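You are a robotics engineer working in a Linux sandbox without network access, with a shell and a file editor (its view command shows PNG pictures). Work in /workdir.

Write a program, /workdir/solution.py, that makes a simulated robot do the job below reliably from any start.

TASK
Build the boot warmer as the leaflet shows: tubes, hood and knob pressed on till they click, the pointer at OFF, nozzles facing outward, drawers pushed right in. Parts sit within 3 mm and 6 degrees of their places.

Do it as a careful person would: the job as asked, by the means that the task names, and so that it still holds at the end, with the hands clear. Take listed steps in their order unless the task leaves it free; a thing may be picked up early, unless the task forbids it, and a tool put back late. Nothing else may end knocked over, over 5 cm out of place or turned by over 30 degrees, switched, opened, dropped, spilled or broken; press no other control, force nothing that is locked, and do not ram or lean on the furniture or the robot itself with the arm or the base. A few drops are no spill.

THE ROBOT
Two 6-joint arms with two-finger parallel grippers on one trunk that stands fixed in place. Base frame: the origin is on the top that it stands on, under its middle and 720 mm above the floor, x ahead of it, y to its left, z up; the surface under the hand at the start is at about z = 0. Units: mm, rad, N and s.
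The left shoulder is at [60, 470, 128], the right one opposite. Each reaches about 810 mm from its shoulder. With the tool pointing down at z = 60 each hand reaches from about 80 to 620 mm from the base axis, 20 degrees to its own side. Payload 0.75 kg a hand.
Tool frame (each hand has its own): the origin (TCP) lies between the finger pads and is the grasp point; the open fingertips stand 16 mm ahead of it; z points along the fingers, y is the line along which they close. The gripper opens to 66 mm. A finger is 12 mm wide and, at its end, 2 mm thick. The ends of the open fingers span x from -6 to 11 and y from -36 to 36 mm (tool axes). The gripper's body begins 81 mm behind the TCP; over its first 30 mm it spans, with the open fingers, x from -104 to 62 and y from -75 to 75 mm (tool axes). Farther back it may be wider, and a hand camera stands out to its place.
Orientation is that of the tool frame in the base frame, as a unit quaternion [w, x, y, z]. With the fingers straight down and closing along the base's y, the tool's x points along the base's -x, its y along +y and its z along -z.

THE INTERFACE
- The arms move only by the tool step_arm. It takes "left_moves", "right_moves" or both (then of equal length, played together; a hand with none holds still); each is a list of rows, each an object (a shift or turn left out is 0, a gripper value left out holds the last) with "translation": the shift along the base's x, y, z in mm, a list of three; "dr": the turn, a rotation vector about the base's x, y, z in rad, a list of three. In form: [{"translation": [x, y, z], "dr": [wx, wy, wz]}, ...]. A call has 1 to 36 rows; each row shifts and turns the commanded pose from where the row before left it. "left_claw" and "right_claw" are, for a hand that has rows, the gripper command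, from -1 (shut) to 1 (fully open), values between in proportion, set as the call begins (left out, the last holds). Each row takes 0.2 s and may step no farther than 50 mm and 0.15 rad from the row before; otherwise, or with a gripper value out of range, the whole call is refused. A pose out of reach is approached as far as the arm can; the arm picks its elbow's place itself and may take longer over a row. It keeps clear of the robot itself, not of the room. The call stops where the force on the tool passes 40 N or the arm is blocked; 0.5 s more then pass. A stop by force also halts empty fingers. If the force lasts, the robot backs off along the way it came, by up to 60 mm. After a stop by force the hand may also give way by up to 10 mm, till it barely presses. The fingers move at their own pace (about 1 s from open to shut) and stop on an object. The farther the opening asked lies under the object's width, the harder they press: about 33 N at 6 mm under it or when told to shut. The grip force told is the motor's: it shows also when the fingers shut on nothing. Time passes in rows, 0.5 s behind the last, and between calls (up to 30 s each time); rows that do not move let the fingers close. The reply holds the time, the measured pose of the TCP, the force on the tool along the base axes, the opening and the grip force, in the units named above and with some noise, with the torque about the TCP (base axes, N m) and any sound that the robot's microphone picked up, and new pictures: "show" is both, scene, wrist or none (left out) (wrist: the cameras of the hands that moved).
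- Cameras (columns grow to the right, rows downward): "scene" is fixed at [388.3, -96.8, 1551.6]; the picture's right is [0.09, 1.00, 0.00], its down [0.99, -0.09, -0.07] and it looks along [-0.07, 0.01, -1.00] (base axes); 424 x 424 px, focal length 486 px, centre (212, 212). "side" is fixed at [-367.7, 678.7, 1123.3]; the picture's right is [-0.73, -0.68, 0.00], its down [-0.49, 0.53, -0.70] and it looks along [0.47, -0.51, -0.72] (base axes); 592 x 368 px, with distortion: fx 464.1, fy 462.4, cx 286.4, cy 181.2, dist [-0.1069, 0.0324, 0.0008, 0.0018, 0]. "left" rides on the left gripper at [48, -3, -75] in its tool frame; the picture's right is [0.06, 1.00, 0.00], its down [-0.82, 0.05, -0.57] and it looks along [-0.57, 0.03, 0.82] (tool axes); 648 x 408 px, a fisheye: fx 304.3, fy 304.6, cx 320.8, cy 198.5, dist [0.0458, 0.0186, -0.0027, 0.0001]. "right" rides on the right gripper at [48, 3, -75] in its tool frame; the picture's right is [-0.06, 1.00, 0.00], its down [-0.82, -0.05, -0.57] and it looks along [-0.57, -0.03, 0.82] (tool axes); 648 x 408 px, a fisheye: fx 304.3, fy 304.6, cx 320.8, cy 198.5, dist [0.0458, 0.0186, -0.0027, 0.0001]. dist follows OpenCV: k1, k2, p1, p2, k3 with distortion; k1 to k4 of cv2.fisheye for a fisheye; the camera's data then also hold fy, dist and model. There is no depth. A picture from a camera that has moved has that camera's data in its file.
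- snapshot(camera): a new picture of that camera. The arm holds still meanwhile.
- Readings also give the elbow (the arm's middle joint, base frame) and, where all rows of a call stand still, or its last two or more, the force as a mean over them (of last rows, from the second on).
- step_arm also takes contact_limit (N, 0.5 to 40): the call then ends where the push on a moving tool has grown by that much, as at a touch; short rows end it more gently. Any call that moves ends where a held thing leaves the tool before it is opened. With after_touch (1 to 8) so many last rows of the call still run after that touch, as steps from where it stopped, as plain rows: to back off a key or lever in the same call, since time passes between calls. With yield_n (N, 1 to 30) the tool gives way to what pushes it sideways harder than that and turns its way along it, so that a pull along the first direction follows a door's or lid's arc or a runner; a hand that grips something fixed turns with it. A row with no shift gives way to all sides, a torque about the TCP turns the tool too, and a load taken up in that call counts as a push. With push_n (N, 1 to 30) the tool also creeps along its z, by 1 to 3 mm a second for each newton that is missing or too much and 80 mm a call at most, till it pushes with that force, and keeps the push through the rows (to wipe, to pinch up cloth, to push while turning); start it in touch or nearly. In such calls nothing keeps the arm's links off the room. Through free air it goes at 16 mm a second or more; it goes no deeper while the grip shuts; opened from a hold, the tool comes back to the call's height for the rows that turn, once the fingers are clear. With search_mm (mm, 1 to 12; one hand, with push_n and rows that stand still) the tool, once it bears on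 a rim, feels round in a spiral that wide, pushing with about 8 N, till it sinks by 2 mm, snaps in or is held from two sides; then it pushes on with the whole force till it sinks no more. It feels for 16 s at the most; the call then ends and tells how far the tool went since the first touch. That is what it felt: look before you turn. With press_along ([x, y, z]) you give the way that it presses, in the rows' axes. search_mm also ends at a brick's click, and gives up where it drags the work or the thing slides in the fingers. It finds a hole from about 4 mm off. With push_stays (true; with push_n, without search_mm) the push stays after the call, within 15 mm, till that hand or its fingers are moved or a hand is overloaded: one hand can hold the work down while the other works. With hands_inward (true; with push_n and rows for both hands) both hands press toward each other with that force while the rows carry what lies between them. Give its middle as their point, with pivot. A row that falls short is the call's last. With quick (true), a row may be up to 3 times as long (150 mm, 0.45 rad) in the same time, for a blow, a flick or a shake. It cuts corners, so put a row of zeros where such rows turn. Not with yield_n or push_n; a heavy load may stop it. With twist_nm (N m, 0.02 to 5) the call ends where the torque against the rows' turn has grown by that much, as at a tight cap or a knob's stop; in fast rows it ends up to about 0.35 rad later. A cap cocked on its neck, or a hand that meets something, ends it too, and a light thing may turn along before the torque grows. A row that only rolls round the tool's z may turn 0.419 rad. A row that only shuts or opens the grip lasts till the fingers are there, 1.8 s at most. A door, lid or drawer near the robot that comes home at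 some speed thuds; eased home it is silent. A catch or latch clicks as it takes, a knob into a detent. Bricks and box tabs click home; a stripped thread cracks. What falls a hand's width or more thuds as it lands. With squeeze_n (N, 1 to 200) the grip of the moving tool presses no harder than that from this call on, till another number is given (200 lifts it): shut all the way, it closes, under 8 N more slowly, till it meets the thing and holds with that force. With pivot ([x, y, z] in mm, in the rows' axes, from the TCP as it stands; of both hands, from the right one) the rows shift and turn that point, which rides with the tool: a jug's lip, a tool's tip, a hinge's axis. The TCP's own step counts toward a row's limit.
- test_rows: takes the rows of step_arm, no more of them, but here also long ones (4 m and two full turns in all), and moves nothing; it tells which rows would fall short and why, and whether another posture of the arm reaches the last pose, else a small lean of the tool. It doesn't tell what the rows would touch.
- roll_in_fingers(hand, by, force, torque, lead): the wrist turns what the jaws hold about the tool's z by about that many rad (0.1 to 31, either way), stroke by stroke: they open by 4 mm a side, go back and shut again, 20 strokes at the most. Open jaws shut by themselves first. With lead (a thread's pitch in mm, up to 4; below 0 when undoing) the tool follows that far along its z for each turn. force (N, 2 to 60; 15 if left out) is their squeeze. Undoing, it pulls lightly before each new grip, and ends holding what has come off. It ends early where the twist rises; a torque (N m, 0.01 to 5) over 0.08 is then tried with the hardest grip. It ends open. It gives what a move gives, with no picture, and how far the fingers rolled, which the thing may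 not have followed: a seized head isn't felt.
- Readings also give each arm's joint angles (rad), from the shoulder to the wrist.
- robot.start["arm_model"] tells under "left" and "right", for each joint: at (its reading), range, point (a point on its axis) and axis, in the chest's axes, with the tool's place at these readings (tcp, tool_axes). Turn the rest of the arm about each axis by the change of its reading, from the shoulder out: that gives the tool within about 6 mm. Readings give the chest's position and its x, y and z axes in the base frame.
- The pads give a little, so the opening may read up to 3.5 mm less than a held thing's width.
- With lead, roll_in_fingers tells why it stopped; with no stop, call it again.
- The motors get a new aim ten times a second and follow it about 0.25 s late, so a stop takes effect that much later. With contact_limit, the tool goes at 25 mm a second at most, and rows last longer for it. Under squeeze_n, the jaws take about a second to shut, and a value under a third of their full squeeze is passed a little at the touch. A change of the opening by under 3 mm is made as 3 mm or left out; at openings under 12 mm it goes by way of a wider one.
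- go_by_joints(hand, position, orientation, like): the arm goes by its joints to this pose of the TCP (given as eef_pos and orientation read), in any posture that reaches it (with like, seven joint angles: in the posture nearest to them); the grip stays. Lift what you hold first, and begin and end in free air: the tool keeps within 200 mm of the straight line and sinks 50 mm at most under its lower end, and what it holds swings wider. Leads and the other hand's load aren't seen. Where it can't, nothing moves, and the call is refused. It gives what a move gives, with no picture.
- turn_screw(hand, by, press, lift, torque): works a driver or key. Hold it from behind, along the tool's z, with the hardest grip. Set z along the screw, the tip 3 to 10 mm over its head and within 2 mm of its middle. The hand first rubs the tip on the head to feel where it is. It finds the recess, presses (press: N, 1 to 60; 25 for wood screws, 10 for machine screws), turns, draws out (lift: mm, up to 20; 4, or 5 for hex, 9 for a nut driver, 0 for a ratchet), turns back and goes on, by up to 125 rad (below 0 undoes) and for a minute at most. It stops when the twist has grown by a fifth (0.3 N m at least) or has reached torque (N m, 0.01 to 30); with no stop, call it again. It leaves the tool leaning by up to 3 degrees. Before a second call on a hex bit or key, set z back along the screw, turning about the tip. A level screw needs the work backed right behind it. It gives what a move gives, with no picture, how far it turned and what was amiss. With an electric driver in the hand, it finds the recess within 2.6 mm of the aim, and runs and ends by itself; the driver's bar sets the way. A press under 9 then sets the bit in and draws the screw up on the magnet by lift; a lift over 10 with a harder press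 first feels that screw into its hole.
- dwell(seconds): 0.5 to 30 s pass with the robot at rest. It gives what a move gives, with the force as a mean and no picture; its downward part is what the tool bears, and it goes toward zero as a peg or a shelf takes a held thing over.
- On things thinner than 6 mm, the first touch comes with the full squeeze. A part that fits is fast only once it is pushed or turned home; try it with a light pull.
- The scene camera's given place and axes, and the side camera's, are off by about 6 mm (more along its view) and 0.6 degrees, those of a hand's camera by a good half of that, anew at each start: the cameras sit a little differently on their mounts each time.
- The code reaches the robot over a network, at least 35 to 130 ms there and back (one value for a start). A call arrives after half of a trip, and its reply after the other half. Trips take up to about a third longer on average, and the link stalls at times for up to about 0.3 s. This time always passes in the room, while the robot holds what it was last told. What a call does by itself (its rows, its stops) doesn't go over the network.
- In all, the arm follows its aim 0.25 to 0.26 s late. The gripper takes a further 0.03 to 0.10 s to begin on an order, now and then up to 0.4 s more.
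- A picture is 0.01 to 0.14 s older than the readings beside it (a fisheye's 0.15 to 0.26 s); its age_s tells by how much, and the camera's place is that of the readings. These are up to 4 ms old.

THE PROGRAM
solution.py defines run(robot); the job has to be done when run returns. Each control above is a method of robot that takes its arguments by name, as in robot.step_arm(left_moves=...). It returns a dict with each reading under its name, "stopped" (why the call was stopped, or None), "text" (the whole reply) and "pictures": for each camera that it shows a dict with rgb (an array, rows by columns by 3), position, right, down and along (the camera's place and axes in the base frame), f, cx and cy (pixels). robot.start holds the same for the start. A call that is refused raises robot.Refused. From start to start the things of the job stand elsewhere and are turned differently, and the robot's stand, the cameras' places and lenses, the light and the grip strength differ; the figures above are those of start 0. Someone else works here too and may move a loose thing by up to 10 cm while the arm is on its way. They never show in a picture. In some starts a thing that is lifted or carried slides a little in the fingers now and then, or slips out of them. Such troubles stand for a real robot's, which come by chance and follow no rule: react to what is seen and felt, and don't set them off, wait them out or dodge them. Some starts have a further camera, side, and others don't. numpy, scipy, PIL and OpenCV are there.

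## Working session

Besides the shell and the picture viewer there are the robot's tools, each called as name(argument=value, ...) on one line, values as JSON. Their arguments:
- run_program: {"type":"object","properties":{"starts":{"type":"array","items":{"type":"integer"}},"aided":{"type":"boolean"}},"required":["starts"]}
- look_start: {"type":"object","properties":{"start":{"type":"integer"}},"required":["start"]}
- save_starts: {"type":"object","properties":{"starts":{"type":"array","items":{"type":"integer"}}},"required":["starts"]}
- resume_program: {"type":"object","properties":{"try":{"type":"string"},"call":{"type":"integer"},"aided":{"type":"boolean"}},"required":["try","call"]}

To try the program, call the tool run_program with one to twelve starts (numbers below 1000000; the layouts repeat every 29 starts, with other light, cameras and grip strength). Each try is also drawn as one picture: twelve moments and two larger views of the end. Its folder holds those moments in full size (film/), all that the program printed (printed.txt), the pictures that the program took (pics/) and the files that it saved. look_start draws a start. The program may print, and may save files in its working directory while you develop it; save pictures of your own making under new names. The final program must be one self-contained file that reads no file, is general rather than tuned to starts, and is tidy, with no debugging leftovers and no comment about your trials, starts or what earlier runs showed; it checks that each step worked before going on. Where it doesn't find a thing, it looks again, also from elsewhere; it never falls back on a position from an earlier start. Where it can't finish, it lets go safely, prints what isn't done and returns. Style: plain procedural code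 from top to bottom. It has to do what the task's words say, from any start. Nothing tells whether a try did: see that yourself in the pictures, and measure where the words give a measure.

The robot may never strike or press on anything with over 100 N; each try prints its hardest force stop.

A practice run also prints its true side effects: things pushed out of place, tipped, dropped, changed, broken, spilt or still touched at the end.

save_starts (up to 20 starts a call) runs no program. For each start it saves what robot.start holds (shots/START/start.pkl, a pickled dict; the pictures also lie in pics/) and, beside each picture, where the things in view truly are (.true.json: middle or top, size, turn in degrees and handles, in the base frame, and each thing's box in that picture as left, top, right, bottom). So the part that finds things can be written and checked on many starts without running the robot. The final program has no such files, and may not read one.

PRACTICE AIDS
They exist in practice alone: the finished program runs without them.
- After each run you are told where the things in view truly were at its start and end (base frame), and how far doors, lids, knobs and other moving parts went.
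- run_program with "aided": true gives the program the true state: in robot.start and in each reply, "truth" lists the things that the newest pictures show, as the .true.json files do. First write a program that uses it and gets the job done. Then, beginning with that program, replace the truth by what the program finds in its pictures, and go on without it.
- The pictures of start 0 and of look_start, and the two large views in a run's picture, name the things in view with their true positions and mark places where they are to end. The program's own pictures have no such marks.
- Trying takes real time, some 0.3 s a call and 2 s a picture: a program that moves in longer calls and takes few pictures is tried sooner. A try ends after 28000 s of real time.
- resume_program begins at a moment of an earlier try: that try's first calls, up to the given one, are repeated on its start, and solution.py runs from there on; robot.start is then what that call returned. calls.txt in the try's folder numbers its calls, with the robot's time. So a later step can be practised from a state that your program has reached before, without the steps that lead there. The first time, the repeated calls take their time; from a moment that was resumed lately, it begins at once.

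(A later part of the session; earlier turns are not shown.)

```bash
cd /workdir && cat src/35_hand.py src/40_things.py src/50_motion.py
```

```text
# ---------------------------------------------------------------- the hand

def finger_shape(side, sections):
    """A shut finger, from sections that give z, the span along x and the span along y."""
    return shape(loft([rectangle((x1 - x0) / 2, (y1 - y0) / 2, z, ((x0 + x1) / 2, side * (y0 + y1) / 2))
                       for z, x0, x1, y0, y1 in sections], "dark"))


def body_shape():
    """The hand behind its fingers: rail, camera, camera block and wrist."""
    boxes = [([-12, -75, -100], [38, 75, -74]), ([38, -12, -96], [63, 12, -71]), ([-112, -22, -131], [-68, 22, -89]),
             ([-68, -20, -130], [-12, 20, -100]), ([-42, -25, -130], [22, 25, -100])]
    return shape(*[block(low, high, "dark") for low, high in boxes])


def finger_points(side):
    near, far = scatter(FINGERS[side], 3)[0], scatter(FINGERS[side], 8)[0]
    return np.vstack([near[near[:, 2] > -14], far[far[:, 2] <= -14]])


FINGER = [(-76, -15, 32, 7, 25.6), (-54, -26, 33, 6.2, 25.6), (-47, -24, 31.5, 5.8, 25.6), (-38, -20.5, 21, 5.2, 24.5),
          (-26.2, -16.2, 16.75, 4.06, 20.66), (15.05, -1.25, 8.75, -0.1, 1.6)]
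FINGERS = {side: finger_shape(side, FINGER) for side in (1, -1)}
BODY_POINTS, BODY_CORNERS = scatter(body_shape(), 11)[0], np.unique(body_shape().quads.reshape(-1, 3), axis=0)
FINGER_POINTS = np.vstack([finger_points(1), finger_points(-1)])
FOREARM_POINTS, WRIST_POINTS = np.outer(np.arange(0, 301, 30), Z), np.outer([0, 25, 50], Z)


def hand_points(opening):
    return FINGER_POINTS + np.outer(np.where(np.arange(len(FINGER_POINTS)) < len(FINGER_POINTS) / 2, 0.5, -0.5) * opening, Y)


# ---------------------------------------------------------------- the things

BOARD_TOP, BASE_TOP, WELL_TOP, HOLDER_TOP, SPIGOT = 9.0, 79.0, 83.0, 27.0, 16.0
SOCKETS = grid([43, -43], [95, -95])
SLOTS = [3.0, 41.0]
SPINDLE = np.array([-46.0, 0])
NOZZLE_HOLDERS = grid([78], [215, 295, -215, -295])
TUBE_HOLDERS = grid([105, 30], [385, -385])
SPINS = about(2, np.arange(24) * 15 * DEG)


def board_skins():
    skins = [block([-145, -420, 0], [145, 420, BOARD_TOP], "wood")]
    for places, outer, inner in ((NOZZLE_HOLDERS, 18.1, 13.15), (TUBE_HOLDERS, 18.8, 13.9)):
        profile = [(outer, BOARD_TOP), (outer, HOLDER_TOP), (inner, HOLDER_TOP), (inner, BOARD_TOP + 0.5)]
        skins += [lathe(profile, "wood", at, 16) for at in places]
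    return skins


def base_skins():
    return [loft([rectangle(80, 130, z, corner=15) for z in (BOARD_TOP, BASE_TOP - 0.4)], "dark"),
            lathe([(3, BASE_TOP), (3, 89)], "dark", SPINDLE, 8), block([-14, -25.5, BASE_TOP], [58, 25.5, WELL_TOP], "dark"),
            *[patch([circle(radius, BASE_TOP, at) for radius in (19.5, 14)], ["dark", "ring", "black"]) for at in SOCKETS]]


def tube_shape(length):
    profile = [(11.55, -SPIGOT), (13.15, -13.5), (13.15, 0), (18.8, 0), (18.8, 5), (15.5, 5), (15.5, length),
               (13.05, length), (13.05, length - 30)]
    return shape(lathe(profile, ["dark"] * 8 + ["black"] * 2))


def bend(t):
    """The pose and the radii of a section through a nozzle's bend, from t = 0 at the collar to t = 1 at the outlet."""
    knots = np.array([[0, 0, 13.4], [0, 0, 35.05], [20.4, 0, 43.5], [45.35, 0, 48.05]])
    radii = np.array([[15.77, 15.77, 0], [14.51, 13.85, 0], [14.84, 14.41, 0], [11.54, 11.95, 0]])
    blend = np.array([(1 - t) ** 3, 3 * t * (1 - t) ** 2, 3 * t * t * (1 - t), t ** 3])
    heading = np.array([(1 - t) ** 2, 2 * t * (1 - t), t * t]) @ np.diff(knots, axis=0)
    return frame(blend @ knots, heading, Y), blend @ radii


def nozzle_shape():
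    """A spigot and a collar along z, and a bend that opens toward x."""
    rings = [circle(*step) for step in [(10.8, -15.85), (12.65, -13), (12.65, 0), (16.35, 0), (16.35, 13.4)]]
    rings += [apply(T, circle(1, 0) * radii) for T, radii in map(bend, np.linspace(0, 1, 11))]
    rings.append(0.85 * rings[-1] + 0.15 * rings[-1].mean(0))
    return shape(loft(rings, ["orange"] * len(rings) + ["black"]))


def drawer_shape():
    """A tray with its front plate and handle toward x."""
    tray = [rectangle(34.7 - wall, 28.7 - wall, z, (-13.35, 0)) for wall, z in [(0, 0.75), (0, 17.8), (3.2, 17.8), (3.2, 4.3)]]
    return shape(loft(tray, "blue"), block([21.35, -32.6, 0.1], [25.05, 32.6, 25.2], "blue"),
                 block([24.6, -6.65, 1.45], [48.7, 6.65, 24.9], "blue"))


def hood_shape():
    shell = [rectangle(28.6 - wall, 38.9 - wall, z) for wall, z in [(2.5, 28), (2.5, 0), (0, 0), (0, 31.1)]]
    vents = [patch([rectangle(19.8, 1.97, 31.15, (0, 7.87 * (k - 3.5)))], ["grey", "black"]) for k in range(8)]
    return shape(loft(shell, "grey"), *vents)


def knob_shape():
    """The pointer lies along x."""
    return shape(lathe([(14.73, 0), (14.73, 15.9), (12.73, 17.9)], "red"),
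                 patch([rectangle(6.84, 1.46, 17.95, (7.28, 0))], ["red", "white"]))


def cartridge_shape():
    faces = [frame([0, 10.05 * side, 23.75], side * Y, Z) for side in (1, -1)]
    return shape(loft([rectangle(21, 8, 0), rectangle(23, 10, 2), rectangle(23, 10, 44)], "white"),
                 *[patch([rectangle(18.5, 14.3, 0)], ["white", "black"], face) for face in faces])


def grips(point, across, width, leans, cost=0.0, turns=SPINS[:1], depth=9):
    """Tool poses that pinch a point of a part this far behind the fingertips, from above it or leaning by so many degrees."""
    found = []
    for turn in turns:
        for lean in leans:
            for side in (1, -1):
                T = turn @ frame(point, rot(across * lean * DEG) @ -Z, side * across) @ pose([-3, 0, depth - 15])
                x, _, z = invert(T)[:3, 3] - [48, 0, -75]
                out_of_sight = ramp(np.arctan2(x, z), -0.12, 0.05)
                found.append(Record(T=T, width=width, cost=cost + (angle(T[:3, 2], -Z) / (90 * DEG)) ** 2 + 2 * out_of_sight))
    return found


def make_kind(name, model, paint, alike, stands, lies, holds, slips=()):
    """Describes a kind of part.

    alike lists the turns that leave it the same, and slips the moves that leave it nearly so. stands are the directions
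    that point up when it is put down safely, lies those that can point up otherwise, and holds the ways to grip it.
    """
    points, faces = scatter(model, 3)
    corners, tree = model.quads.reshape(-1, 3), cKDTree(scatter(model, 1.5)[0])
    holds = [hold for hold in holds if all(
        tree.query(apply(hold.T, group), distance_upper_bound=room)[0].min() > room
        for group, room in ((hand_points(hold.width + 5.5), 1.6), (BODY_POINTS, 12)))]
    return Record(name=name, model=model, paint=paint, alike=alike, slips=slips, stands=unit(np.array(stands)),
                  rests=unit(np.array([*stands, *lies])), points=points, normals=model.normals[faces], few=scatter(model, 7)[0],
                  hull=corners[ConvexHull(corners).vertices], middle=(corners.min(0) + corners.max(0)) / 2,
                  grips=np.array([hold.T for hold in holds]), widths=np.array([hold.width for hold in holds]),
                  costs=np.array([hold.cost for hold in holds]))


def tube_kind(name, length):
    holds = [hold for z in np.arange(length - 12, 25, -13)
             for hold in grips(z * Z, Y, 31, [0, 15, 30, 45, 55, 65, 75, 90], z / 200)]
    holds += [hold for z in np.arange(length - 15, 25, -20) for hold in grips(z * Z, Y, 31, [65, 78, 90], z / 200 + 0.8, depth=4.5)]
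    return make_kind(name, tube_shape(length), "dark", SPINS, [X + 3.3 / length * Z], [Z], holds)


def nozzle_grips():
    holds = grips(np.array([2.0, 0, 24]), Y, 29.5, [-30, -15, 0, 15, 30])
    for depth, extra in ((9, 0), (4.5, 0.8)):
        holds += grips(10.5 * Z, Y, 32.7, [30, 45, 60, 75, 90, 105], 0.3 + extra, SPINS, depth)
        for t, cost in ((0.2, 0.2), (0.45, 0.4), (0.7, 0.9)):
            T, radii = bend(t)
            holds += grips(np.zeros(3), Y, radii.sum(), [30, 45, 60, 75, 90, 110, 130], cost + extra, T @ SPINS[::2], depth)
    return holds


def seat(kind, place, yaw, out, price=0.0):
    """A part's place on the base, which it reaches by the shift out; of two seats, the one with the lower price comes first."""
    return Record(kind=kind, T=pose(place, yaw * DEG * Z), out=out, price=price, part=None)


def leaflet_steps():
    """The seats that each step of the leaflet fills."""
    return [[seat(DRAWER, [0, 108.65 * side, 17.2], 90 * side, 69.5 * side * Y) for side in (1, -1)],
            [seat(CARTRIDGE, [x, 0, 59], 90, 24 * Z) for x in SLOTS],
            [seat(HOOD, [22, 0, BASE_TOP], 90, 24 * Z)],
            [seat(KNOB, [*SPINDLE, 79.5], 90, 10 * Z)],
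            [seat(LONG_TUBE, [*at, BASE_TOP], 0, SPIGOT * Z) for at in SOCKETS[:2]],
            [seat(SHORT_TUBE, [*at, BASE_TOP], 0, SPIGOT * Z) for at in SOCKETS[2:]],
            [seat(NOZZLE, [x, y, BASE_TOP + (140 if x > 0 else 80)], 90 * np.sign(y), SPIGOT * Z, 0.4 * (x > 0)) for x, y in SOCKETS]]


BOARD, BASE, FIXTURE = shape(*board_skins()), shape(*base_skins()), shape(*board_skins(), *base_skins())
FIXTURE_POINTS = scatter(FIXTURE, 12)[0]
EVERY_WAY = np.arange(-165, 181, 15)
LONG_TUBE, SHORT_TUBE = TUBES = tube_kind("long tube", 140), tube_kind("short tube", 80)
NOZZLE = make_kind("nozzle", nozzle_shape(), "orange", SPINS[:1], [[x, y * side, z] for x, y, z in ((-0.1, 1, 0), (0.6, 0.68, -0.41)) for side in (1, -1)],
                   [Z, 0.5 * Z - 0.87 * X],
                   nozzle_grips(), [pose(48 * X, turn * Y) @ pose(-48 * X) for turn in (0.15, -0.15)])
DRAWER = make_kind("drawer", drawer_shape(), "blue", SPINS[:1], [Z], [-Z], grips(np.array([38.0, 0, 14]), Y, 13.3, EVERY_WAY))
HOOD = make_kind("hood", hood_shape(), "grey", SPINS[::12], [Z, Y], [-Z, X],
                 [hold for y in (0, 14, -14) for hold in grips(np.array([0, y, 20.0]), X, 57.2, EVERY_WAY, abs(y) / 30)],
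                 [pose(7.87 * Y), pose(-7.87 * Y)])
KNOB = make_kind("knob", knob_shape(), "red", SPINS[:1], [Z], [-Z, X],
                 grips(12.5 * Z, Y, 29.5, [0, 15, 30], 0, SPINS) + grips(12.5 * Z, Y, 29.5, [0, 15, 30, 45], 0.3, SPINS, 6))
CARTRIDGE = make_kind("cartridge", cartridge_shape(), "white", SPINS[::12], [Z, Y], [X, -Z],
                      grips(36 * Z, Y, 20, EVERY_WAY) + grips(36 * Z, X, 46, EVERY_WAY, 0.3)
                      + [hold for z in (37, 23, 10) for side in (1, -1)
                         for hold in grips([0, -4 * side, z], X, 46, side * EVERY_WAY[12:20], 0.4 + (37 - z) / 30)], [pose(44 * Z, np.pi * Y)])
KINDS = [(NOZZLE, 4), (DRAWER, 2), (KNOB, 1), (LONG_TUBE, 2), (SHORT_TUBE, 2), (HOOD, 1), (CARTRIDGE, 2)]


# ---------------------------------------------------------------- keeping clear

BENCH_END, LEAFLET_FOOT = 615.0, 168.0


def prism_gap(out, above):
    return np.hypot(np.maximum(out, 0), np.maximum(above, 0)) + np.minimum(np.maximum(out, above), 0)


def support_gap(work, points):
    """How far points lie from the table, the board with its holders, and the base."""
    x, y, z = np.moveaxis(apply(invert(work.board).astype(points.dtype), points), -1, 0)
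    gaps = [z, prism_gap(np.maximum(np.abs(x) - 145, np.abs(y) - 420), z - BOARD_TOP),
            prism_gap(np.abs(np.hypot(x - 78, np.abs(np.abs(y) - 255) - 40) - 15.6) - 2.5, z - HOLDER_TOP),
            prism_gap(np.abs(np.hypot(np.abs(x - 67.5) - 37.5, np.abs(y) - 385) - 16.3) - 2.5, z - HOLDER_TOP)]
    x, y, z = np.moveaxis(apply(invert(work.base).astype(points.dtype), points), -1, 0)
    gaps += [prism_gap(np.hypot(np.maximum(np.abs(x) - 65, 0), np.maximum(np.abs(y) - 115, 0)) - 15, z - BASE_TOP),
             prism_gap(np.maximum(np.abs(x - 22) - 36, np.abs(y) - 25.5), z - WELL_TOP),
             prism_gap(np.hypot(x - SPINDLE[0], y) - 3, z - 90)]
    return np.minimum.reduce(gaps)


def leaflet_gap(points):
    return np.maximum(0.81 * (LEAFLET_FOOT - points[..., 0]) + 0.59 * points[..., 2], points[..., 2] - 280)


def room_gap(work, points, leeway=0):
    """How far points lie from the leaflets (given some leeway), the cloth between them, the wall, and the robot's mast and feet."""
    x, y, z = np.moveaxis(points, -1, 0)
    gaps = [leaflet_gap(points) + leeway, prism_gap(np.maximum(195 - x, np.abs(y) - 100), z - 50) + leeway,
            y + BENCH_END, np.hypot(x - work.mast[0], y - work.mast[1]) - 60]
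    for arm in work.arms.values():
        out = np.hypot(x - arm.stand[0, 3], y - arm.stand[1, 3])
        gaps += [prism_gap(out - 104, z - 20), prism_gap(out - 55, z - 170)]
    return np.minimum.reduce(gaps)


def part_cloud(work, but=()):
    """A search tree over the surfaces of the parts that lie or stand somewhere, with each point's normal and part."""
    parts = [part for part in work.parts if part not in but]
    tree = cKDTree(np.vstack([[[0, 0, -1000.0]], *[apply(part.T, part.kind.points) for part in parts]]), balanced_tree=False)
    normals = np.vstack([Z, *[part.kind.normals @ part.T[:3, :3].T for part in parts]])
    owners = np.repeat(np.array([None, *parts], object), [1, *[len(part.kind.points) for part in parts]])
    return Record(tree=tree, normals=normals, owners=owners)


def nearest(cloud, points, reach):
    """For each point, the distance and the number of the cloud's nearest point; 100 and 0 where none is within reach."""
    distances, numbers = np.full(points.shape[:-1], 100.0), np.zeros(points.shape[:-1], int)
    low = points[..., 2] < cloud.tree.maxes[2] + reach
    distances[low], numbers[low] = cloud.tree.query(points[low], distance_upper_bound=reach)
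    return np.minimum(distances, 100), numbers % cloud.tree.n


def gaps(work, arm, qs, opening, cloud, load=np.zeros((0, 3))):
    """For each posture: the least room toward fixed things; and for each point of the arm: its room toward the nearest part, and that part."""
    elbow, wrist, tool = (arm.stand @ T for T in links(qs + arm.offsets))
    groups = [(hand_points(opening), tool, 0), (BODY_POINTS, tool, 7), (load, tool, 0),
              (FOREARM_POINTS, elbow, 42), (WRIST_POINTS, wrist, 45), ([-ELBOW_SET * X], elbow @ about(1, -qs[:, 2]), 48)]
    points = np.concatenate([apply(T, group) for group, T, _ in groups], 1)
    radii = np.concatenate([np.full(len(group), radius) for group, _, radius in groups])
    loose, numbers = np.concatenate([nearest(cloud, points[:, radii < 10], 28), nearest(cloud, points[:, radii > 10], 70)], 2)
    points = points.astype(np.float32)
    fixed = np.minimum.reduce([support_gap(work, points), room_gap(work, points, 16 * (radii == 0)), points[..., 2] - work.unseen_height]) - radii
    as_read = apply(links(qs)[2], np.vstack([groups[0][0], groups[1][0]]))
    guarded = prism_gap(np.hypot(as_read[..., 0], as_read[..., 1]) - 113, as_read[..., 2] + 43)
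    return np.minimum(fixed.min(1), guarded.min(1)), loose - radii, cloud.owners[numbers.astype(int)]


# ---------------------------------------------------------------- moving

class Trouble(Exception):
    """A step did not work."""


class NoWay(Trouble):
    """The arm has no free way to where it should go, and has not moved."""


def tool_pose(arm, q=None):
    return arm.stand @ links((arm.q if q is None else q) + arm.offsets)[2]


def solve(arm, T):
    return joints_for(invert(arm.stand) @ T) - arm.offsets


def strain(qs):
    """The cost of postures: it grows toward the joints' limits and is infinite beyond them."""
    room = np.minimum(qs - JOINT_LOW, JOINT_HIGH - qs)
    return np.where(room.min(-1) > 0, (ramp(room, 0.4, 0) ** 2) @ [1, 1, 1.5, 1, 1.5, 1], np.inf)


def take_readings(work, reply):
    for arm in work.arms.values():
        arm.q, arm.opening = read_joints(reply, arm.hand), reply[arm.hand + "_opening"]
        arm.force = np.array(reply[arm.hand + "_ft_force"])


def step(work, arm, rows, opening=None, **options):
    if opening is not None:
        options[arm.hand + "_claw"] = float(np.clip(opening / 33 - 1, -1, 1))
    reply = work.robot.step_arm(**{arm.hand + "_moves": rows}, **options)
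    take_readings(work, reply)
    return reply


def steer(work, arm, postures, pace=1.0, picture=False, **options):
    """Goes through postures on straight lines in joint space, leading each joint by what its friction holds back."""
    path = [arm.q]
    for q in postures:
        tools = links(np.linspace(path[-1], q, 21))[2]
        turns = Rotation.from_matrix(tools[1:, :3, :3] @ tools[:-1, :3, :3].swapaxes(1, 2)).magnitude()
        effort = np.maximum(np.maximum(norm(np.diff(tools[:, :3, 3], axis=0)) / 34, turns / 0.115), np.abs(q - path[-1]).max() / 4)
        run = np.r_[0, np.cumsum(effort + 1e-9)] / pace
        shares = np.interp(np.linspace(0, run[-1], int(run[-1]) + 2)[1:], run, np.linspace(0, 1, 21))
        path += list(path[-1] + shares[:, None] * (q - path[-1]))
    for first in range(0, len(path) - 1, 34):
        piece, lead = path[first:first + 35], arm.lead
        commands = [piece[0]]
        for before, after in zip(piece, piece[1:]):
            lead = np.where(np.abs(after - before) > 0.0012, np.sign(after - before) * JOINT_SLACK, lead)
            commands.append(after + lead - arm.lead)
        tools, start = links(np.array(commands))[2], arm.q
        rows = [{"translation": (b[:3, 3] - a[:3, 3]).tolist(), "dr": rotvec(b[:3, :3] @ a[:3, :3].T).tolist()}
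                for a, b in zip(tools, tools[1:])]
        if picture and first + 34 >= len(path) - 1:
            rows, options["show"] = rows + [{}, {}], "wrist"
        reply = step(work, arm, rows, **options)
        arm.lead = np.clip(arm.lead + commands[-1] - commands[0] - (arm.q - start), -JOINT_SLACK, JOINT_SLACK)
        if reply["stopped"]:
            break
    return reply


def glide(work, arm, T, pace=0.5, **options):
    """Takes the tool to the pose T on a straight line."""
    now = tool_pose(arm)
    shift, turn = T[:3, 3] - now[:3, 3], rotvec(now[:3, :3].T @ T[:3, :3])
    shares = np.linspace(0, 1, int(max(norm(shift) / (33 * pace), norm(turn) / (0.11 * pace))) + 2)[1:]
    postures = solve(arm, np.array([pose(shift * share) @ now @ pose(turn=turn * share) for share in shares]))
    if np.abs(np.diff([arm.q, *postures], axis=0)).max() > 0.6 or (postures[:, 2] < 0.35).any():
        raise NoWay("the arm cannot go straight there")
    return steer(work, arm, postures, **options)


def settle(work, arm, T, point=np.zeros(3), within=(1, 1, 1), tries=6):
    """Corrects the tool's pose until a point that rides with it is this near its aim, along the board's axes."""
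    for _ in range(tries):
        now = tool_pose(arm)
        miss = norm((apply(now, point) - apply(T, point)) / within)
        if miss < 1 and norm(rotvec(now[:3, :3] @ T[:3, :3].T)) < 0.015:
            return True
        if glide(work, arm, T)["stopped"]:
            break
    return False


def rest_posture(arm, roll):
    """The arm drawn up over its own end of the bench."""
    return np.array([-0.3 * SIDE[arm.hand], -0.15, 1.25, 0, 1.7, roll])


def route(work, arm, goal, opening, load=np.zeros((0, 3)), but=()):
    """Postures on a short, free way to the posture goal, or None."""
    cloud = part_cloud(work, but)

    def room(qs):
        fixed, loose, _ = gaps(work, arm, qs, opening, cloud, load)
        return np.minimum(fixed, loose.min(1))

    def length(a, b):
        return np.abs((a - b) * [500, 500, 400, 200, 250, 130]).sum(-1)

    def needed(qs):
        return np.minimum(np.minimum(ends[0] + climb * length(qs, arm.q), ends[1] + climb * length(qs, goal)) - 2, 10 + 100 * climb)

    def search(vias):
        vias = vias[strain(vias) < np.inf]
        stops = np.vstack([arm.q, goal, vias[room(vias) > needed(vias)]])
        lengths, checked = length(stops[:, None], stops) + 60, np.eye(len(stops), dtype=bool)
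        for _ in range(150):
            before = dijkstra(lengths, indices=1, return_predecessors=True)[1]
            if before[0] < 0:
                break
            way = [0]
            while way[-1] != 1:
                way.append(before[way[-1]])
            for i, j in zip(way, way[1:]):
                qs = np.linspace(stops[i], stops[j], int(lengths[i, j] / 28) + 4)[1:-1]
                if not checked[i, j] and any((room(qs[k::4]) < needed(qs[k::4])).any() for k in (2, 0, 1, 3)):
                    lengths[i, j] = lengths[j, i] = 0
                    break
                checked[i, j] = checked[j, i] = True
            else:
                return stops[way[1:]]
        return None

    ends, near, far = room(np.array([arm.q, goal])), [], []
    for q in (arm.q, goal):
        tool = tool_pose(arm, q)
        inward = unit(tool[:3, 3] * [-1, -1, 0])
        shifts = [45 * Z, 100 * Z, 170 * Z, -50 * tool[:3, 2], 60 * Z - 70 * tool[:3, 2], 150 * Z - 90 * tool[:3, 2], 90 * (Z + inward)]
        near += [via for via in solve(arm, np.array([pose(shift) @ tool for shift in shifts])) if np.abs(via - q).max() < 1.5]
        far += [np.r_[q[0], -0.5, 1.5, q[3:]], np.r_[q[0], -0.1, 1.2, q[3:]], np.r_[q[0], -0.1, 1.2, 0, 1.5, q[5]]]
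        far += [rest_posture(arm, q[5]), np.r_[-0.7 * SIDE[arm.hand], -0.1, 1.2, q[3:]]]
    vias = np.array(near + far)
    for more, climb in ((0, 0.1), (20, 0.04), (50, 0.01)):
        others = np.vstack([[arm.q, goal] * 4, vias])[work.dice.integers(len(vias) + 8, size=more)]
        way = search(np.vstack([vias, others + work.dice.normal([0, -0.1, 0, 0, 0, 0], 0.2, (more, 6))]))
        if way is not None:
            return way
    return None


def travel(work, arm, goal, opening=None, **options):
    """Takes the arm, with what it holds, through free air to the posture goal."""
    load = apply(arm.held.in_hand, arm.held.kind.few) if arm.held else np.zeros((0, 3))
    way = route(work, arm, goal, max(arm.opening, opening or 0), load, [arm.held])
    if way is None:
        raise NoWay("no free way")
    reply = steer(work, arm, way, opening=opening, **options)
    if reply["stopped"]:
        raise Trouble("stopped on the way: " + reply["stopped"])
    return reply
```

```bash
cd /workdir && cat src/60_calibrate.py src/65_find.py
```

```text
# ---------------------------------------------------------------- looking

def park(work, arm):
    rest = rest_posture(arm, np.clip(arm.q[5], -1.5, 1.5))
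    if np.abs(arm.q - rest)[:3].max() > 0.15:
        travel(work, arm, rest)


def pose_view(arm, view):
    """Works out from the joints' readings where the camera and the fingers were when the picture was taken."""
    view.tool = tool_pose(arm, view.q)
    view.camera = view.tool @ arm.mount
    view.covers = [(FINGERS[side], view.tool @ pose(side * view.opening / 2 * Y)) for side in (1, -1)]
    return view


def look(arm, reply):
    view = make_view(reply["pictures"][arm.hand], None)
    view.q, view.opening = arm.q, arm.opening
    return pose_view(arm, view)


def viewpoints(work, arm, spots, count, distances):
    """Postures from which the hand's camera sees the spots from many sides, in the order in which to visit them."""
    dice, n = work.dice, 2500
    tilts = about(2, dice.uniform(-np.pi, np.pi, n)) @ about(1, np.pi - dice.uniform(0, 0.95, n))
    cameras = tilts @ about(2, dice.uniform(-np.pi, np.pi, n)) @ about(0, -0.2)
    cameras[:, :3, 3] = spots[dice.integers(len(spots), size=n)] - tilts[:, :3, 2] * dice.uniform(*distances, (n, 1))
    tools = cameras @ invert(arm.mount)
    qs = solve(arm, tools)
    qs = qs[(strain(qs) < 0.4) & (tools[:, 2, 2] < -0.45) & (tools[:, 2, 3] > work.unseen_height + 30)][:250]
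    fixed, loose, _ = gaps(work, arm, qs, arm.opening, part_cloud(work))
    qs = qs[np.minimum(fixed, loose.min(1)) > 25]
    cameras = tool_pose(arm, qs) @ arm.mount
    lines = spots - cameras[:, None, :3, 3]
    column, row = np.moveaxis(project(arm.lens, lines @ cameras[:, :3, :3]) - [arm.lens["cx"], arm.lens["cy"]], -1, 0)
    seen = (np.abs(column) < 270) & (row > -170) & (row < np.where(np.abs(column) < 70, 100, 20))
    worth = seen * ramp(norm(lines), 1.5 * distances[1], 0.8 * distances[1])
    lines, chosen, fresh = unit(lines), [], np.ones(len(qs))
    for _ in range(min(count, len(qs))):
        best = (worth.sum(1) * (0.4 + fresh) * (fresh > 0)).argmax()
        worth *= 1 - seen[best] * (0.45 + 0.5 * ramp(norm(lines - lines[best]), 0.7, 0.15))
        fresh = np.minimum(fresh, norm(qs - qs[best]) / 2)
        chosen.append(qs[best])
    ordered = [arm.q]
    while chosen:
        ordered.append(chosen.pop(norm(np.array(chosen) - ordered[-1]).argmin()))
    return ordered[1:]


def tour(work, arm, spots, count, distances=(250, 380)):
    """Takes pictures of the spots from up to count places, and yields them one by one."""
    park(work, work.arms[OTHER[arm.hand]])
    for q in viewpoints(work, arm, spots, count, distances):
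        try:
            yield look(arm, travel(work, arm, q, picture=True))
        except NoWay:
            continue


# ---------------------------------------------------------------- finding the board and calibrating the arms

def landmarks():
    """Pairs of points on the base and the board; the first of each pair looks bluer and brighter than the second."""
    def rim(half_x, half_y, z, n):
        corners = rectangle(half_x, half_y, z)
        return np.concatenate([np.linspace(a, b, n + 2)[1:-1] for a, b in zip(corners, np.roll(corners, 1, 0))])

    pairs = [[circle(radius, BASE_TOP, at, 8) for radius in (16.7, other)] for at in SOCKETS for other in (9, 24)]
    pairs += [[rim(80 + side, 130 + side, BASE_TOP, 6) for side in (width, -width)] for width in (4, 11)]
    pairs += [[rim(145 + side, 420 + side, BOARD_TOP, 8) for side in (width, -width)] for width in (5, 14)]
    return np.concatenate(pairs, 1)


def match_landmarks(view, pivot, turns, shifts):
    """Tries the board turned about pivot and shifted along its axes; gives the pose that matches best, and how well."""
    image = np.log(cv2.GaussianBlur(view.colour[..., 2], (0, 0), 1.2) + 0.05)
    points, best = apply(invert(pivot), landmarks().reshape(-1, 3)).astype(np.float32), np.eye(4)
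    for scale in (1, 0.35, 0.15):
        axes = [np.arange(-reach, reach + 1e-6, step) * scale for reach, step in (*turns, *shifts)]
        tries = grid(*[axis if scale == 1 else axis[np.sort(np.argsort(np.abs(axis))[:7])] for axis in axes])
        moves = about(0, tries[:, 0]) @ about(1, tries[:, 1]) @ about(2, tries[:, 2])
        moves[:, :3, 3] = tries[:, 3:]
        moves, scores = best @ moves, []
        for some in np.array_split((invert(view.camera) @ pivot @ moves).astype(np.float32), len(moves) // 500 + 1):
            bright, dim = np.split(sample(image, project(view.lens, apply(some, points))), 2, 1)
            scores.append(np.clip(bright - dim, -0.15, 0.4).mean(1))
        best = moves[np.concatenate(scores).argmax()]
    return pivot @ best @ invert(pivot), np.concatenate(scores).max()


def find_board(robot):
    """The board's pose in the robot's frame, roughly, from the fixed cameras."""
    for camera in ("scene", "side" if "side" in robot.start["pictures"] else "scene", "scene"):
        picture = robot.snapshot(camera=camera)["pictures"][camera]
        view = make_view(picture, invert(pose(350 * X)) @ given_camera(picture))
        T, match = match_landmarks(view, np.eye(4), [(0, 1), (0, 1), (0.45, 0.03)], [(200, 8), (240, 8), (0, 1)])
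        if match > 0.14:
            return pose(350 * X) @ T
    raise Trouble("the work board is not to be seen")


def sight_fixture(view, roughly):
    """Measures from the board and the base where the camera was; roughly tells that it is known only to some degrees."""
    T = np.eye(4)
    if roughly:
        T = match_landmarks(view, view.camera, [(0.21, 0.015), (0.21, 0.015), (0.16, 0.04)], [(0, 1), (0, 1), (30, 15)])[0]
    found = fit(FIXTURE, T, [view], [0.03] * 3 + [20] * 3, (8, 6, 4, 2.5, 1.5), pivot=view.camera, spacing=5)
    doubt = 9 * invert(found.firmness + 1e-6 * np.eye(6)) + np.diag(np.square([0.002] * 3 + [0.5] * 3))
    return Record(q=view.q, camera=invert(found.T) @ view.camera, met=found.met, weight=np.linalg.cholesky(invert(doubt)).T)


def adjust(arm, sightings):
    """Finds the joints' offsets, the camera's seat and the arm's stand that explain the sightings best."""
    spread = np.r_[[0.02] * 3, [0.06] * 3, [0.007] * 3, [3] * 3, 0.01, 0.01, 0.025, 25, 25, 10]
    qs = np.array([sighting.q for sighting in sightings])

    def misses(x):
        x = x * spread
        arm.offsets, arm.mount, arm.stand = x[:6], arm.given_mount @ twist(x[6:12]), arm.given_stand @ twist(x[12:])
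        cameras = invert(tool_pose(arm, qs) @ arm.mount)
        return np.array([s.weight @ untwist(camera @ s.camera) for s, camera in zip(sightings, cameras)])

    x, trust = np.zeros(18), np.ones(len(sightings))
    for scale in (100, 30, 10, 5, 4, 3, 3):
        miss = misses(x)
        slopes = np.array([((misses(x + 0.01 * d) - miss) * trust[:, None]).ravel() for d in np.eye(18)]) * 100
        x -= np.linalg.solve(slopes @ slopes.T + np.eye(18), slopes @ (miss * trust[:, None]).ravel() + x)
        trust = 1 / np.sqrt(1 + (norm(misses(x)) / scale) ** 2)
    return norm(misses(x))


def bench_spots(work, low, high):
    """Points of a grid on the free part of the bench."""
    spots = grid(np.arange(low[0], high[0], 30), np.arange(low[1], high[1], 30), [20.0])
    return spots[(room_gap(work, spots) > 0) & (np.abs(spots[:, 1]) < BENCH_END) & (support_gap(work, spots) > -10)]


def calibrate(work, arm):
    """Looks at the base and then all over the arm's half of the bench; returns the pictures."""
    sightings, views = [], []
    for attempt in range(3):
        for view in tour(work, arm, grid([-60, 0, 60], [-110, 0, 110], [BASE_TOP]), 6, (230, 330)):
            sighting = max(sight_fixture(view, True), sight_fixture(view, False), key=lambda sighting: sighting.met)
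            views.append(view)
            if sighting.met > 0.4:
                sightings.append(sighting)
                misses = adjust(arm, sightings)
        if len(sightings) >= 4 and (misses < 6).sum() >= 4:
            break
    else:
        raise Trouble(f"the {arm.hand} arm could not be calibrated")
    ends = sorted([-20 * SIDE[arm.hand], BENCH_END * SIDE[arm.hand]])
    for view in tour(work, arm, bench_spots(work, [-330, ends[0]], [LEAFLET_FOOT, ends[1]]), 10):
        sighting = sight_fixture(view, False)
        views.append(view)
        if sighting.met > 0.4:
            sightings.append(sighting)
            adjust(arm, sightings)
    return [pose_view(arm, view) for view in views]


def set_up(robot):
    """Parks the arms, finds the board and returns the record of all that is known about the work."""
    work = Record(robot=robot, arms={}, parts=[], board=np.eye(4), base=np.eye(4), unseen_height=175, dice=np.random.default_rng(0))
    for hand in SIDE:
        picture = robot.start["pictures"][hand]
        mount = invert(read_tool(robot.start, hand)) @ given_camera(picture)
        work.arms[hand] = Record(hand=hand, offsets=np.zeros(6), mount=mount, given_mount=mount, lead=np.zeros(6), held=None,
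                                 lens=make_view(picture, None).lens)
    take_readings(work, robot.start)
    for arm in work.arms.values():
        rest = rest_posture(arm, 0)
        if steer(work, arm, [np.r_[arm.q[0], rest[1:]], rest], opening=66)["stopped"]:
            raise Trouble(f"the {arm.hand} arm is blocked")
    to_board = invert(find_board(robot))
    work.mast = to_board[:3, 3]
    for arm in work.arms.values():
        arm.stand = arm.given_stand = to_board @ shoulder_of(arm.hand)
    return work


# ---------------------------------------------------------------- finding the parts

CELL, PALE = 4.0, ("white", "grey")


def uncovered(view, covers):
    """A mask of the pixels that neither the fingers nor these shapes cover."""
    mask = cv2.circle(np.zeros(view.colour.shape[:2], np.uint8), (int(view.lens["cx"]), int(view.lens["cy"])), 350, 1, -1)
    for model, T in [*view.covers, *covers]:
        quads = apply(invert(view.camera) @ T, model.quads)
        quads = quads[quads[..., 2].min(1) > 0]
        rims = np.linspace(quads, np.roll(quads, -1, 1), 4, endpoint=False, axis=2).reshape(-1, 16, 3)
        for rim in np.round(project(view.lens, rims)).astype(np.int32):
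            cv2.fillConvexPoly(mask, rim, 0)
    return cv2.erode(mask, np.ones((7, 7)), borderValue=0)


def cue(paint, view):
    """Where a picture speaks for a part of this paint.

    Pale parts stand out from the table only by their edges; for them, the phase holds twice the heading of a level edge.
    """
    soft = cv2.GaussianBlur(view.colour, (0, 0), 0.8)
    match = paint_match(paint, soft)
    if paint not in PALE:
        return np.dstack([match, 0 * match])
    light = np.log(soft[..., 2] + 0.15)
    tangents = np.dstack([cv2.Sobel(light, -1, 0, 1), -cv2.Sobel(light, -1, 1, 0)])
    strength = ramp(norm(tangents), 0.08, 0.45) * cv2.dilate(match, np.ones((5, 5)))
    at, field = strength > 0, np.zeros(strength.shape, np.complex64)
    pixels = np.argwhere(at)[:, ::-1]
    planes = np.cross(rays(view.lens, pixels), rays(view.lens, pixels + unit(tangents[at]))) @ view.camera[:3, :3].T
    field[at] = -strength[at] * np.exp(2j * np.arctan2(planes[:, 1], planes[:, 0]))
    return cv2.GaussianBlur(np.dstack([field.real, field.imag]), (0, 0), 1.5)


def gather_votes(paint, views, covers, low, high):
    """For each cell of a box, the mean cue of the views that see it."""
    axes = [np.arange(a, b, CELL, dtype=np.float32) for a, b in zip(low, high)]
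    cells, total = grid(*axes), 0
    for view in views:
        lines = apply(invert(view.camera).astype(np.float32), cells)
        layers = (np.dstack([cue(paint, view), np.ones(view.colour.shape[:2])]) * uncovered(view, covers)[..., None]).astype(np.float32)
        total = total + sample(layers, project(view.lens, lines)) * ramp(norm(lines), 650, 300)[:, None]
    return ((total[:, 0] + 1j * total[:, 1]) / (total[:, 2] + 0.5)).astype(np.complex64).reshape([len(axis) for axis in axes])


def turn_between(kind, a, b):
    """The least angle between two poses of a part, given the turns that leave it the same."""
    traces = np.einsum("ij,kij->k", a[:3, :3], (b @ kind.alike)[:, :3, :3])
    return np.arccos(np.clip((traces.max() - 1) / 2, -1, 1))


def resting(kind, up):
    """The pose of a part that rests on the plane z = 0 with this direction up, and its middle over the origin."""
    T = invert(frame(np.zeros(3), up, Y if abs(up[1]) < 0.9 else X))
    T[:3, 3] = -np.r_[apply(T, kind.middle)[:2], apply(T, kind.hull)[:, 2].min()]
    return T


def stencil(kind, T):
    """Points and weights that sum up the votes for a part at T: its top's edges, or its inside against its surroundings."""
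    def some(values):
        return values[np.random.default_rng(0).permutation(len(values))[:60]]

    if kind.paint in PALE:
        ends = apply(T, kind.model.ends[kind.model.sharp | kind.model.printed])
        ends = ends[(ends[..., 2].min(1) > ends[..., 2].max() - 3) & (norm(ends[:, 1] - ends[:, 0]) > 10)]
        marks = some(np.array([[*point, np.arctan2(*(b - a)[1::-1])] for a, b in ends for point in np.linspace(a, b, int(norm(b - a) / 2))]))
        return marks[:, :3], np.exp(-2j * marks[:, 3]) / len(marks)
    points, normals = apply(T, kind.points), kind.normals @ T[:3, :3].T
    within, around = some((points - 3 * normals)[normals[:, 2] > -0.3]), (points + 7 * normals)[np.abs(normals[:, 2]) < 0.8]
    around = some(around[(cKDTree(points).query(around)[0] > 6) & (around[:, 2] > 0.4 * points[:, 2].max())])
    return np.vstack([within, around]), np.r_[np.full(len(within), 1 / len(within)), np.full(len(around), -0.8 / len(around))]


def could_lie(work, kind, T, slack):
    """Whether a part at T rests on something and stays out of all else, if T may be off by slack."""
    points = apply(T, kind.points)
    support, others = support_gap(work, points), nearest(part_cloud(work), points, 15)[0]
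    fixed = np.minimum(support, np.minimum(room_gap(work, points) + 8, BENCH_END - points[:, 1]))
    return (fixed < -slack).mean() < 0.06 and (others < 2.5).mean() < 0.15 and min(support.min(), others.min()) < slack


def guesses(work, kind, votes, low, count):
    """Resting poses of a part that match the votes, in up to count groups of one place each, the best first."""
    places = grid(*[low[k] + CELL * np.arange(votes.shape[k]) for k in (0, 1)], [20.0])
    free = (room_gap(work, places) > -8) & (support_gap(work, places + 15 * Z) > 0)
    most = np.abs(votes[..., 3:]).max(2)
    promise = (cv2.GaussianBlur(most, (0, 0), 3) - 0.7 * cv2.GaussianBlur(most, (0, 0), 10)).ravel() * free
    likely = np.argsort(-promise)[:3500 if kind.paint in (*PALE, "dark") else 1000]
    places = (places[likely, None] * [1, 1, 0] + np.outer([0, 4, 8, 12, 20, 28], Z)).reshape(-1, 3)
    padded, found = np.pad(votes, 30), []
    strides = np.array(padded.strides) // padded.itemsize
    cells = (np.round((places - [*low, 0]) / CELL).astype(int) + 30) @ strides
    for up in kind.rests:
        rest = resting(kind, up)
        points, weights = stencil(kind, rest)
        for yaw in np.arange(0, 360, 10) * DEG:
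            turned = about(2, yaw) @ rest
            if (yaw and turn_between(kind, rest, turned) < 0.15) or (yaw > 3.1 and len(kind.alike) == 2 and abs(up[2]) == 1):
                continue
            offsets = np.round(apply(about(2, yaw), points) / CELL).astype(int) @ strides
            phase = np.exp(-2j * yaw) if kind.paint in PALE else 1
            scores = ((weights * phase).astype(np.complex64) @ padded.take(cells + offsets[:, None])).real
            scores *= 1 - 0.008 * np.maximum(places[:, 2] - 12, 0)
            for _ in range(6):
                best = scores.argmax()
                found.append(Record(score=scores[best], at=places[best], T=pose(places[best]) @ turned))
                scores[norm(places[:, :2] - places[best, :2]) < 25] = 0
    groups = []
    for guess in sorted(found, key=lambda guess: -guess.score):
        near = next((group for group in groups if norm(group[0].at[:2] - guess.at[:2]) < 35), None)
        if not near:
            if len(groups) < count and guess.score > (0.1 if kind.paint in PALE else 0.25) and could_lie(work, kind, guess.T, 9):
                groups.append([guess])
        elif len(near) < (2 if kind in TUBES else 5) and guess.score > 0.7 * near[0].score:
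            if all(turn_between(kind, guess.T, other.T) > 0.7 for other in near):
                if kind not in TUBES or abs(guess.T[:3, 2] @ near[0].T[:3, 2]) < 0.8:
                    near.append(guess)
    return groups


def covers_near(work, place, but=None):
    """The base and the parts that may hide something at this place."""
    return [(BASE, work.base)] + [(part.kind.model, part.T) for part in work.parts
                                  if part is not but and norm(part.T[:2, 3] - place[:2]) < 200]


def aim_pointer(T, views):
    """Turns a knob's pose so that its pointer lies on the white mark, or faces down if there is none to be seen."""
    T = T if T[2, 2] > 0 else T @ pose(17.9 * Z, np.pi * X)
    turns = T @ about(2, np.arange(120) * 3 * DEG)
    points, whiteness = apply(turns, grid(np.arange(3, 13), [-0.7, 0.7], [17.9])), 0
    for view in views:
        colours = sample(view.colour, project(view.lens, apply(invert(view.camera), points)))
        whiteness = whiteness + (colours[..., 1] / (colours[..., 0] + 0.1)).mean(1) * paint_match("red", colours).mean()
    return turns[whiteness.argmax()] if whiteness.max() > 1.15 * np.median(whiteness) else T @ pose(17.9 * Z, np.pi * X)


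def slide_tube(kind, T, views, covers, reach, flips=(0,)):
    """Slides a tube along its axis, maybe also end for end, to where its flange and its ends meet edges."""
    shifts, tries = np.outer(np.arange(-reach, reach + 1, 1.5), Z), []
    masks = [uncovered(view, covers) for view in views]
    for flip in flips:
        start, scores = T @ pose(kind.middle, flip * X) @ pose(-kind.middle), np.zeros(len(shifts))
        for view, mask in zip(views, masks):
            line = outline(kind.model, start, Record(**{**vars(view), "covers": []}), 4)
            if len(line.points):
                pixels = project(view.lens, apply(invert(view.camera) @ start, line.points + shifts[:, None]))
                line = Record(**{key: np.concatenate([value] * len(shifts)) for key, value in vars(line).items()})
                line.pixels = pixels.reshape(-1, 2)
                offset, clear = find_edges(view, line, 1.5)
                scores += ((clear * np.exp(-0.4 * offset ** 2) - 0.3).reshape(len(shifts), -1) * sample(mask, pixels)).sum(1)
        tries.append((scores.max(), start @ pose(shifts[scores.argmax()])))
    return max(tries, key=lambda tried: tried[0])[1]


def fit_part(kind, T, views, covers, spread, reaches):
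    """Fits a part to the views, also from the poses that are easily mistaken for the one found."""
    def from_pose(start):
        return fit(kind.model, start, views, spread, reaches, pose(apply(start, kind.middle)), covers)

    found = from_pose(T)
    found = max([found, *[from_pose(found.T @ slip) for slip in kind.slips]], key=lambda found: found.met)
    found.kind, found.views = kind, len(views)
    return found


def measure(work, kind, T, views, but=None, rough=True, most=6):
    """Fits a part that lies about at T to the views that show it best."""
    middle = apply(T, kind.middle)
    covers = covers_near(work, middle, but)
    shown = [len(outline(kind.model, T, view, 12, covers[:1]).points) for view in views]
    views = [views[k] for k in np.argsort(shown)[::-1][:most] if shown[k] > 0.2 * max(shown)]
    if rough:
        T = fit(kind.model, T, views, [0.15] * 3 + [6] * 3, (10, 7, 5, 3), pose(middle), covers, 6).T
    if kind in TUBES:
        T = slide_tube(kind, T, views, covers, *((36, (0, np.pi)) if rough else (9,)))
    if kind is KNOB and views:
        T = aim_pointer(T, views)
    if most < 6:
        return fit(kind.model, T, views, [0.05] * 3 + [2.5] * 3, (2.5, 1.5), pose(apply(T, kind.middle)), covers, 5)
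    return fit_part(kind, T, views, covers, [0.05] * 3 + [2.5] * 3, (4, 2.5, 1.5))


def spot_parts(work, kinds, views, low, high):
    """Adds the parts of these kinds that the views show within a rectangle of the bench, and are not known yet."""
    for paint in dict.fromkeys(kind.paint for kind in kinds):
        alike = [kind for kind in kinds if kind.paint == paint]
        covers = [(part.kind.model, part.T) for part in work.parts] + [(BASE, work.base)] * (paint == "dark")
        votes, fits = gather_votes(paint, views, covers, [*low, 0], [*high, np.ptp(alike[0].hull, axis=0).max() + 30]), []
        for kind in alike:
            for group in guesses(work, kind, votes, low, 4):
                best = max((measure(work, kind, guess.T, views, most=4) for guess in group), key=lambda found: found.met)
                if best.met > 0.28:
                    fits.append(measure(work, kind, best.T, views, rough=best.met < 0.55))
                    fits[-1].score = group[0].score
        for found in sorted(fits, key=lambda found: (0.3 - found.met) * len(found.kind.points)):
            DEBUG.append((found.kind, found))
            if found.met > 0.36 and found.views > 1 and could_lie(work, found.kind, found.T, 4):
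                work.parts.append(Record(kind=found.kind, T=found.T, met=found.met))
```

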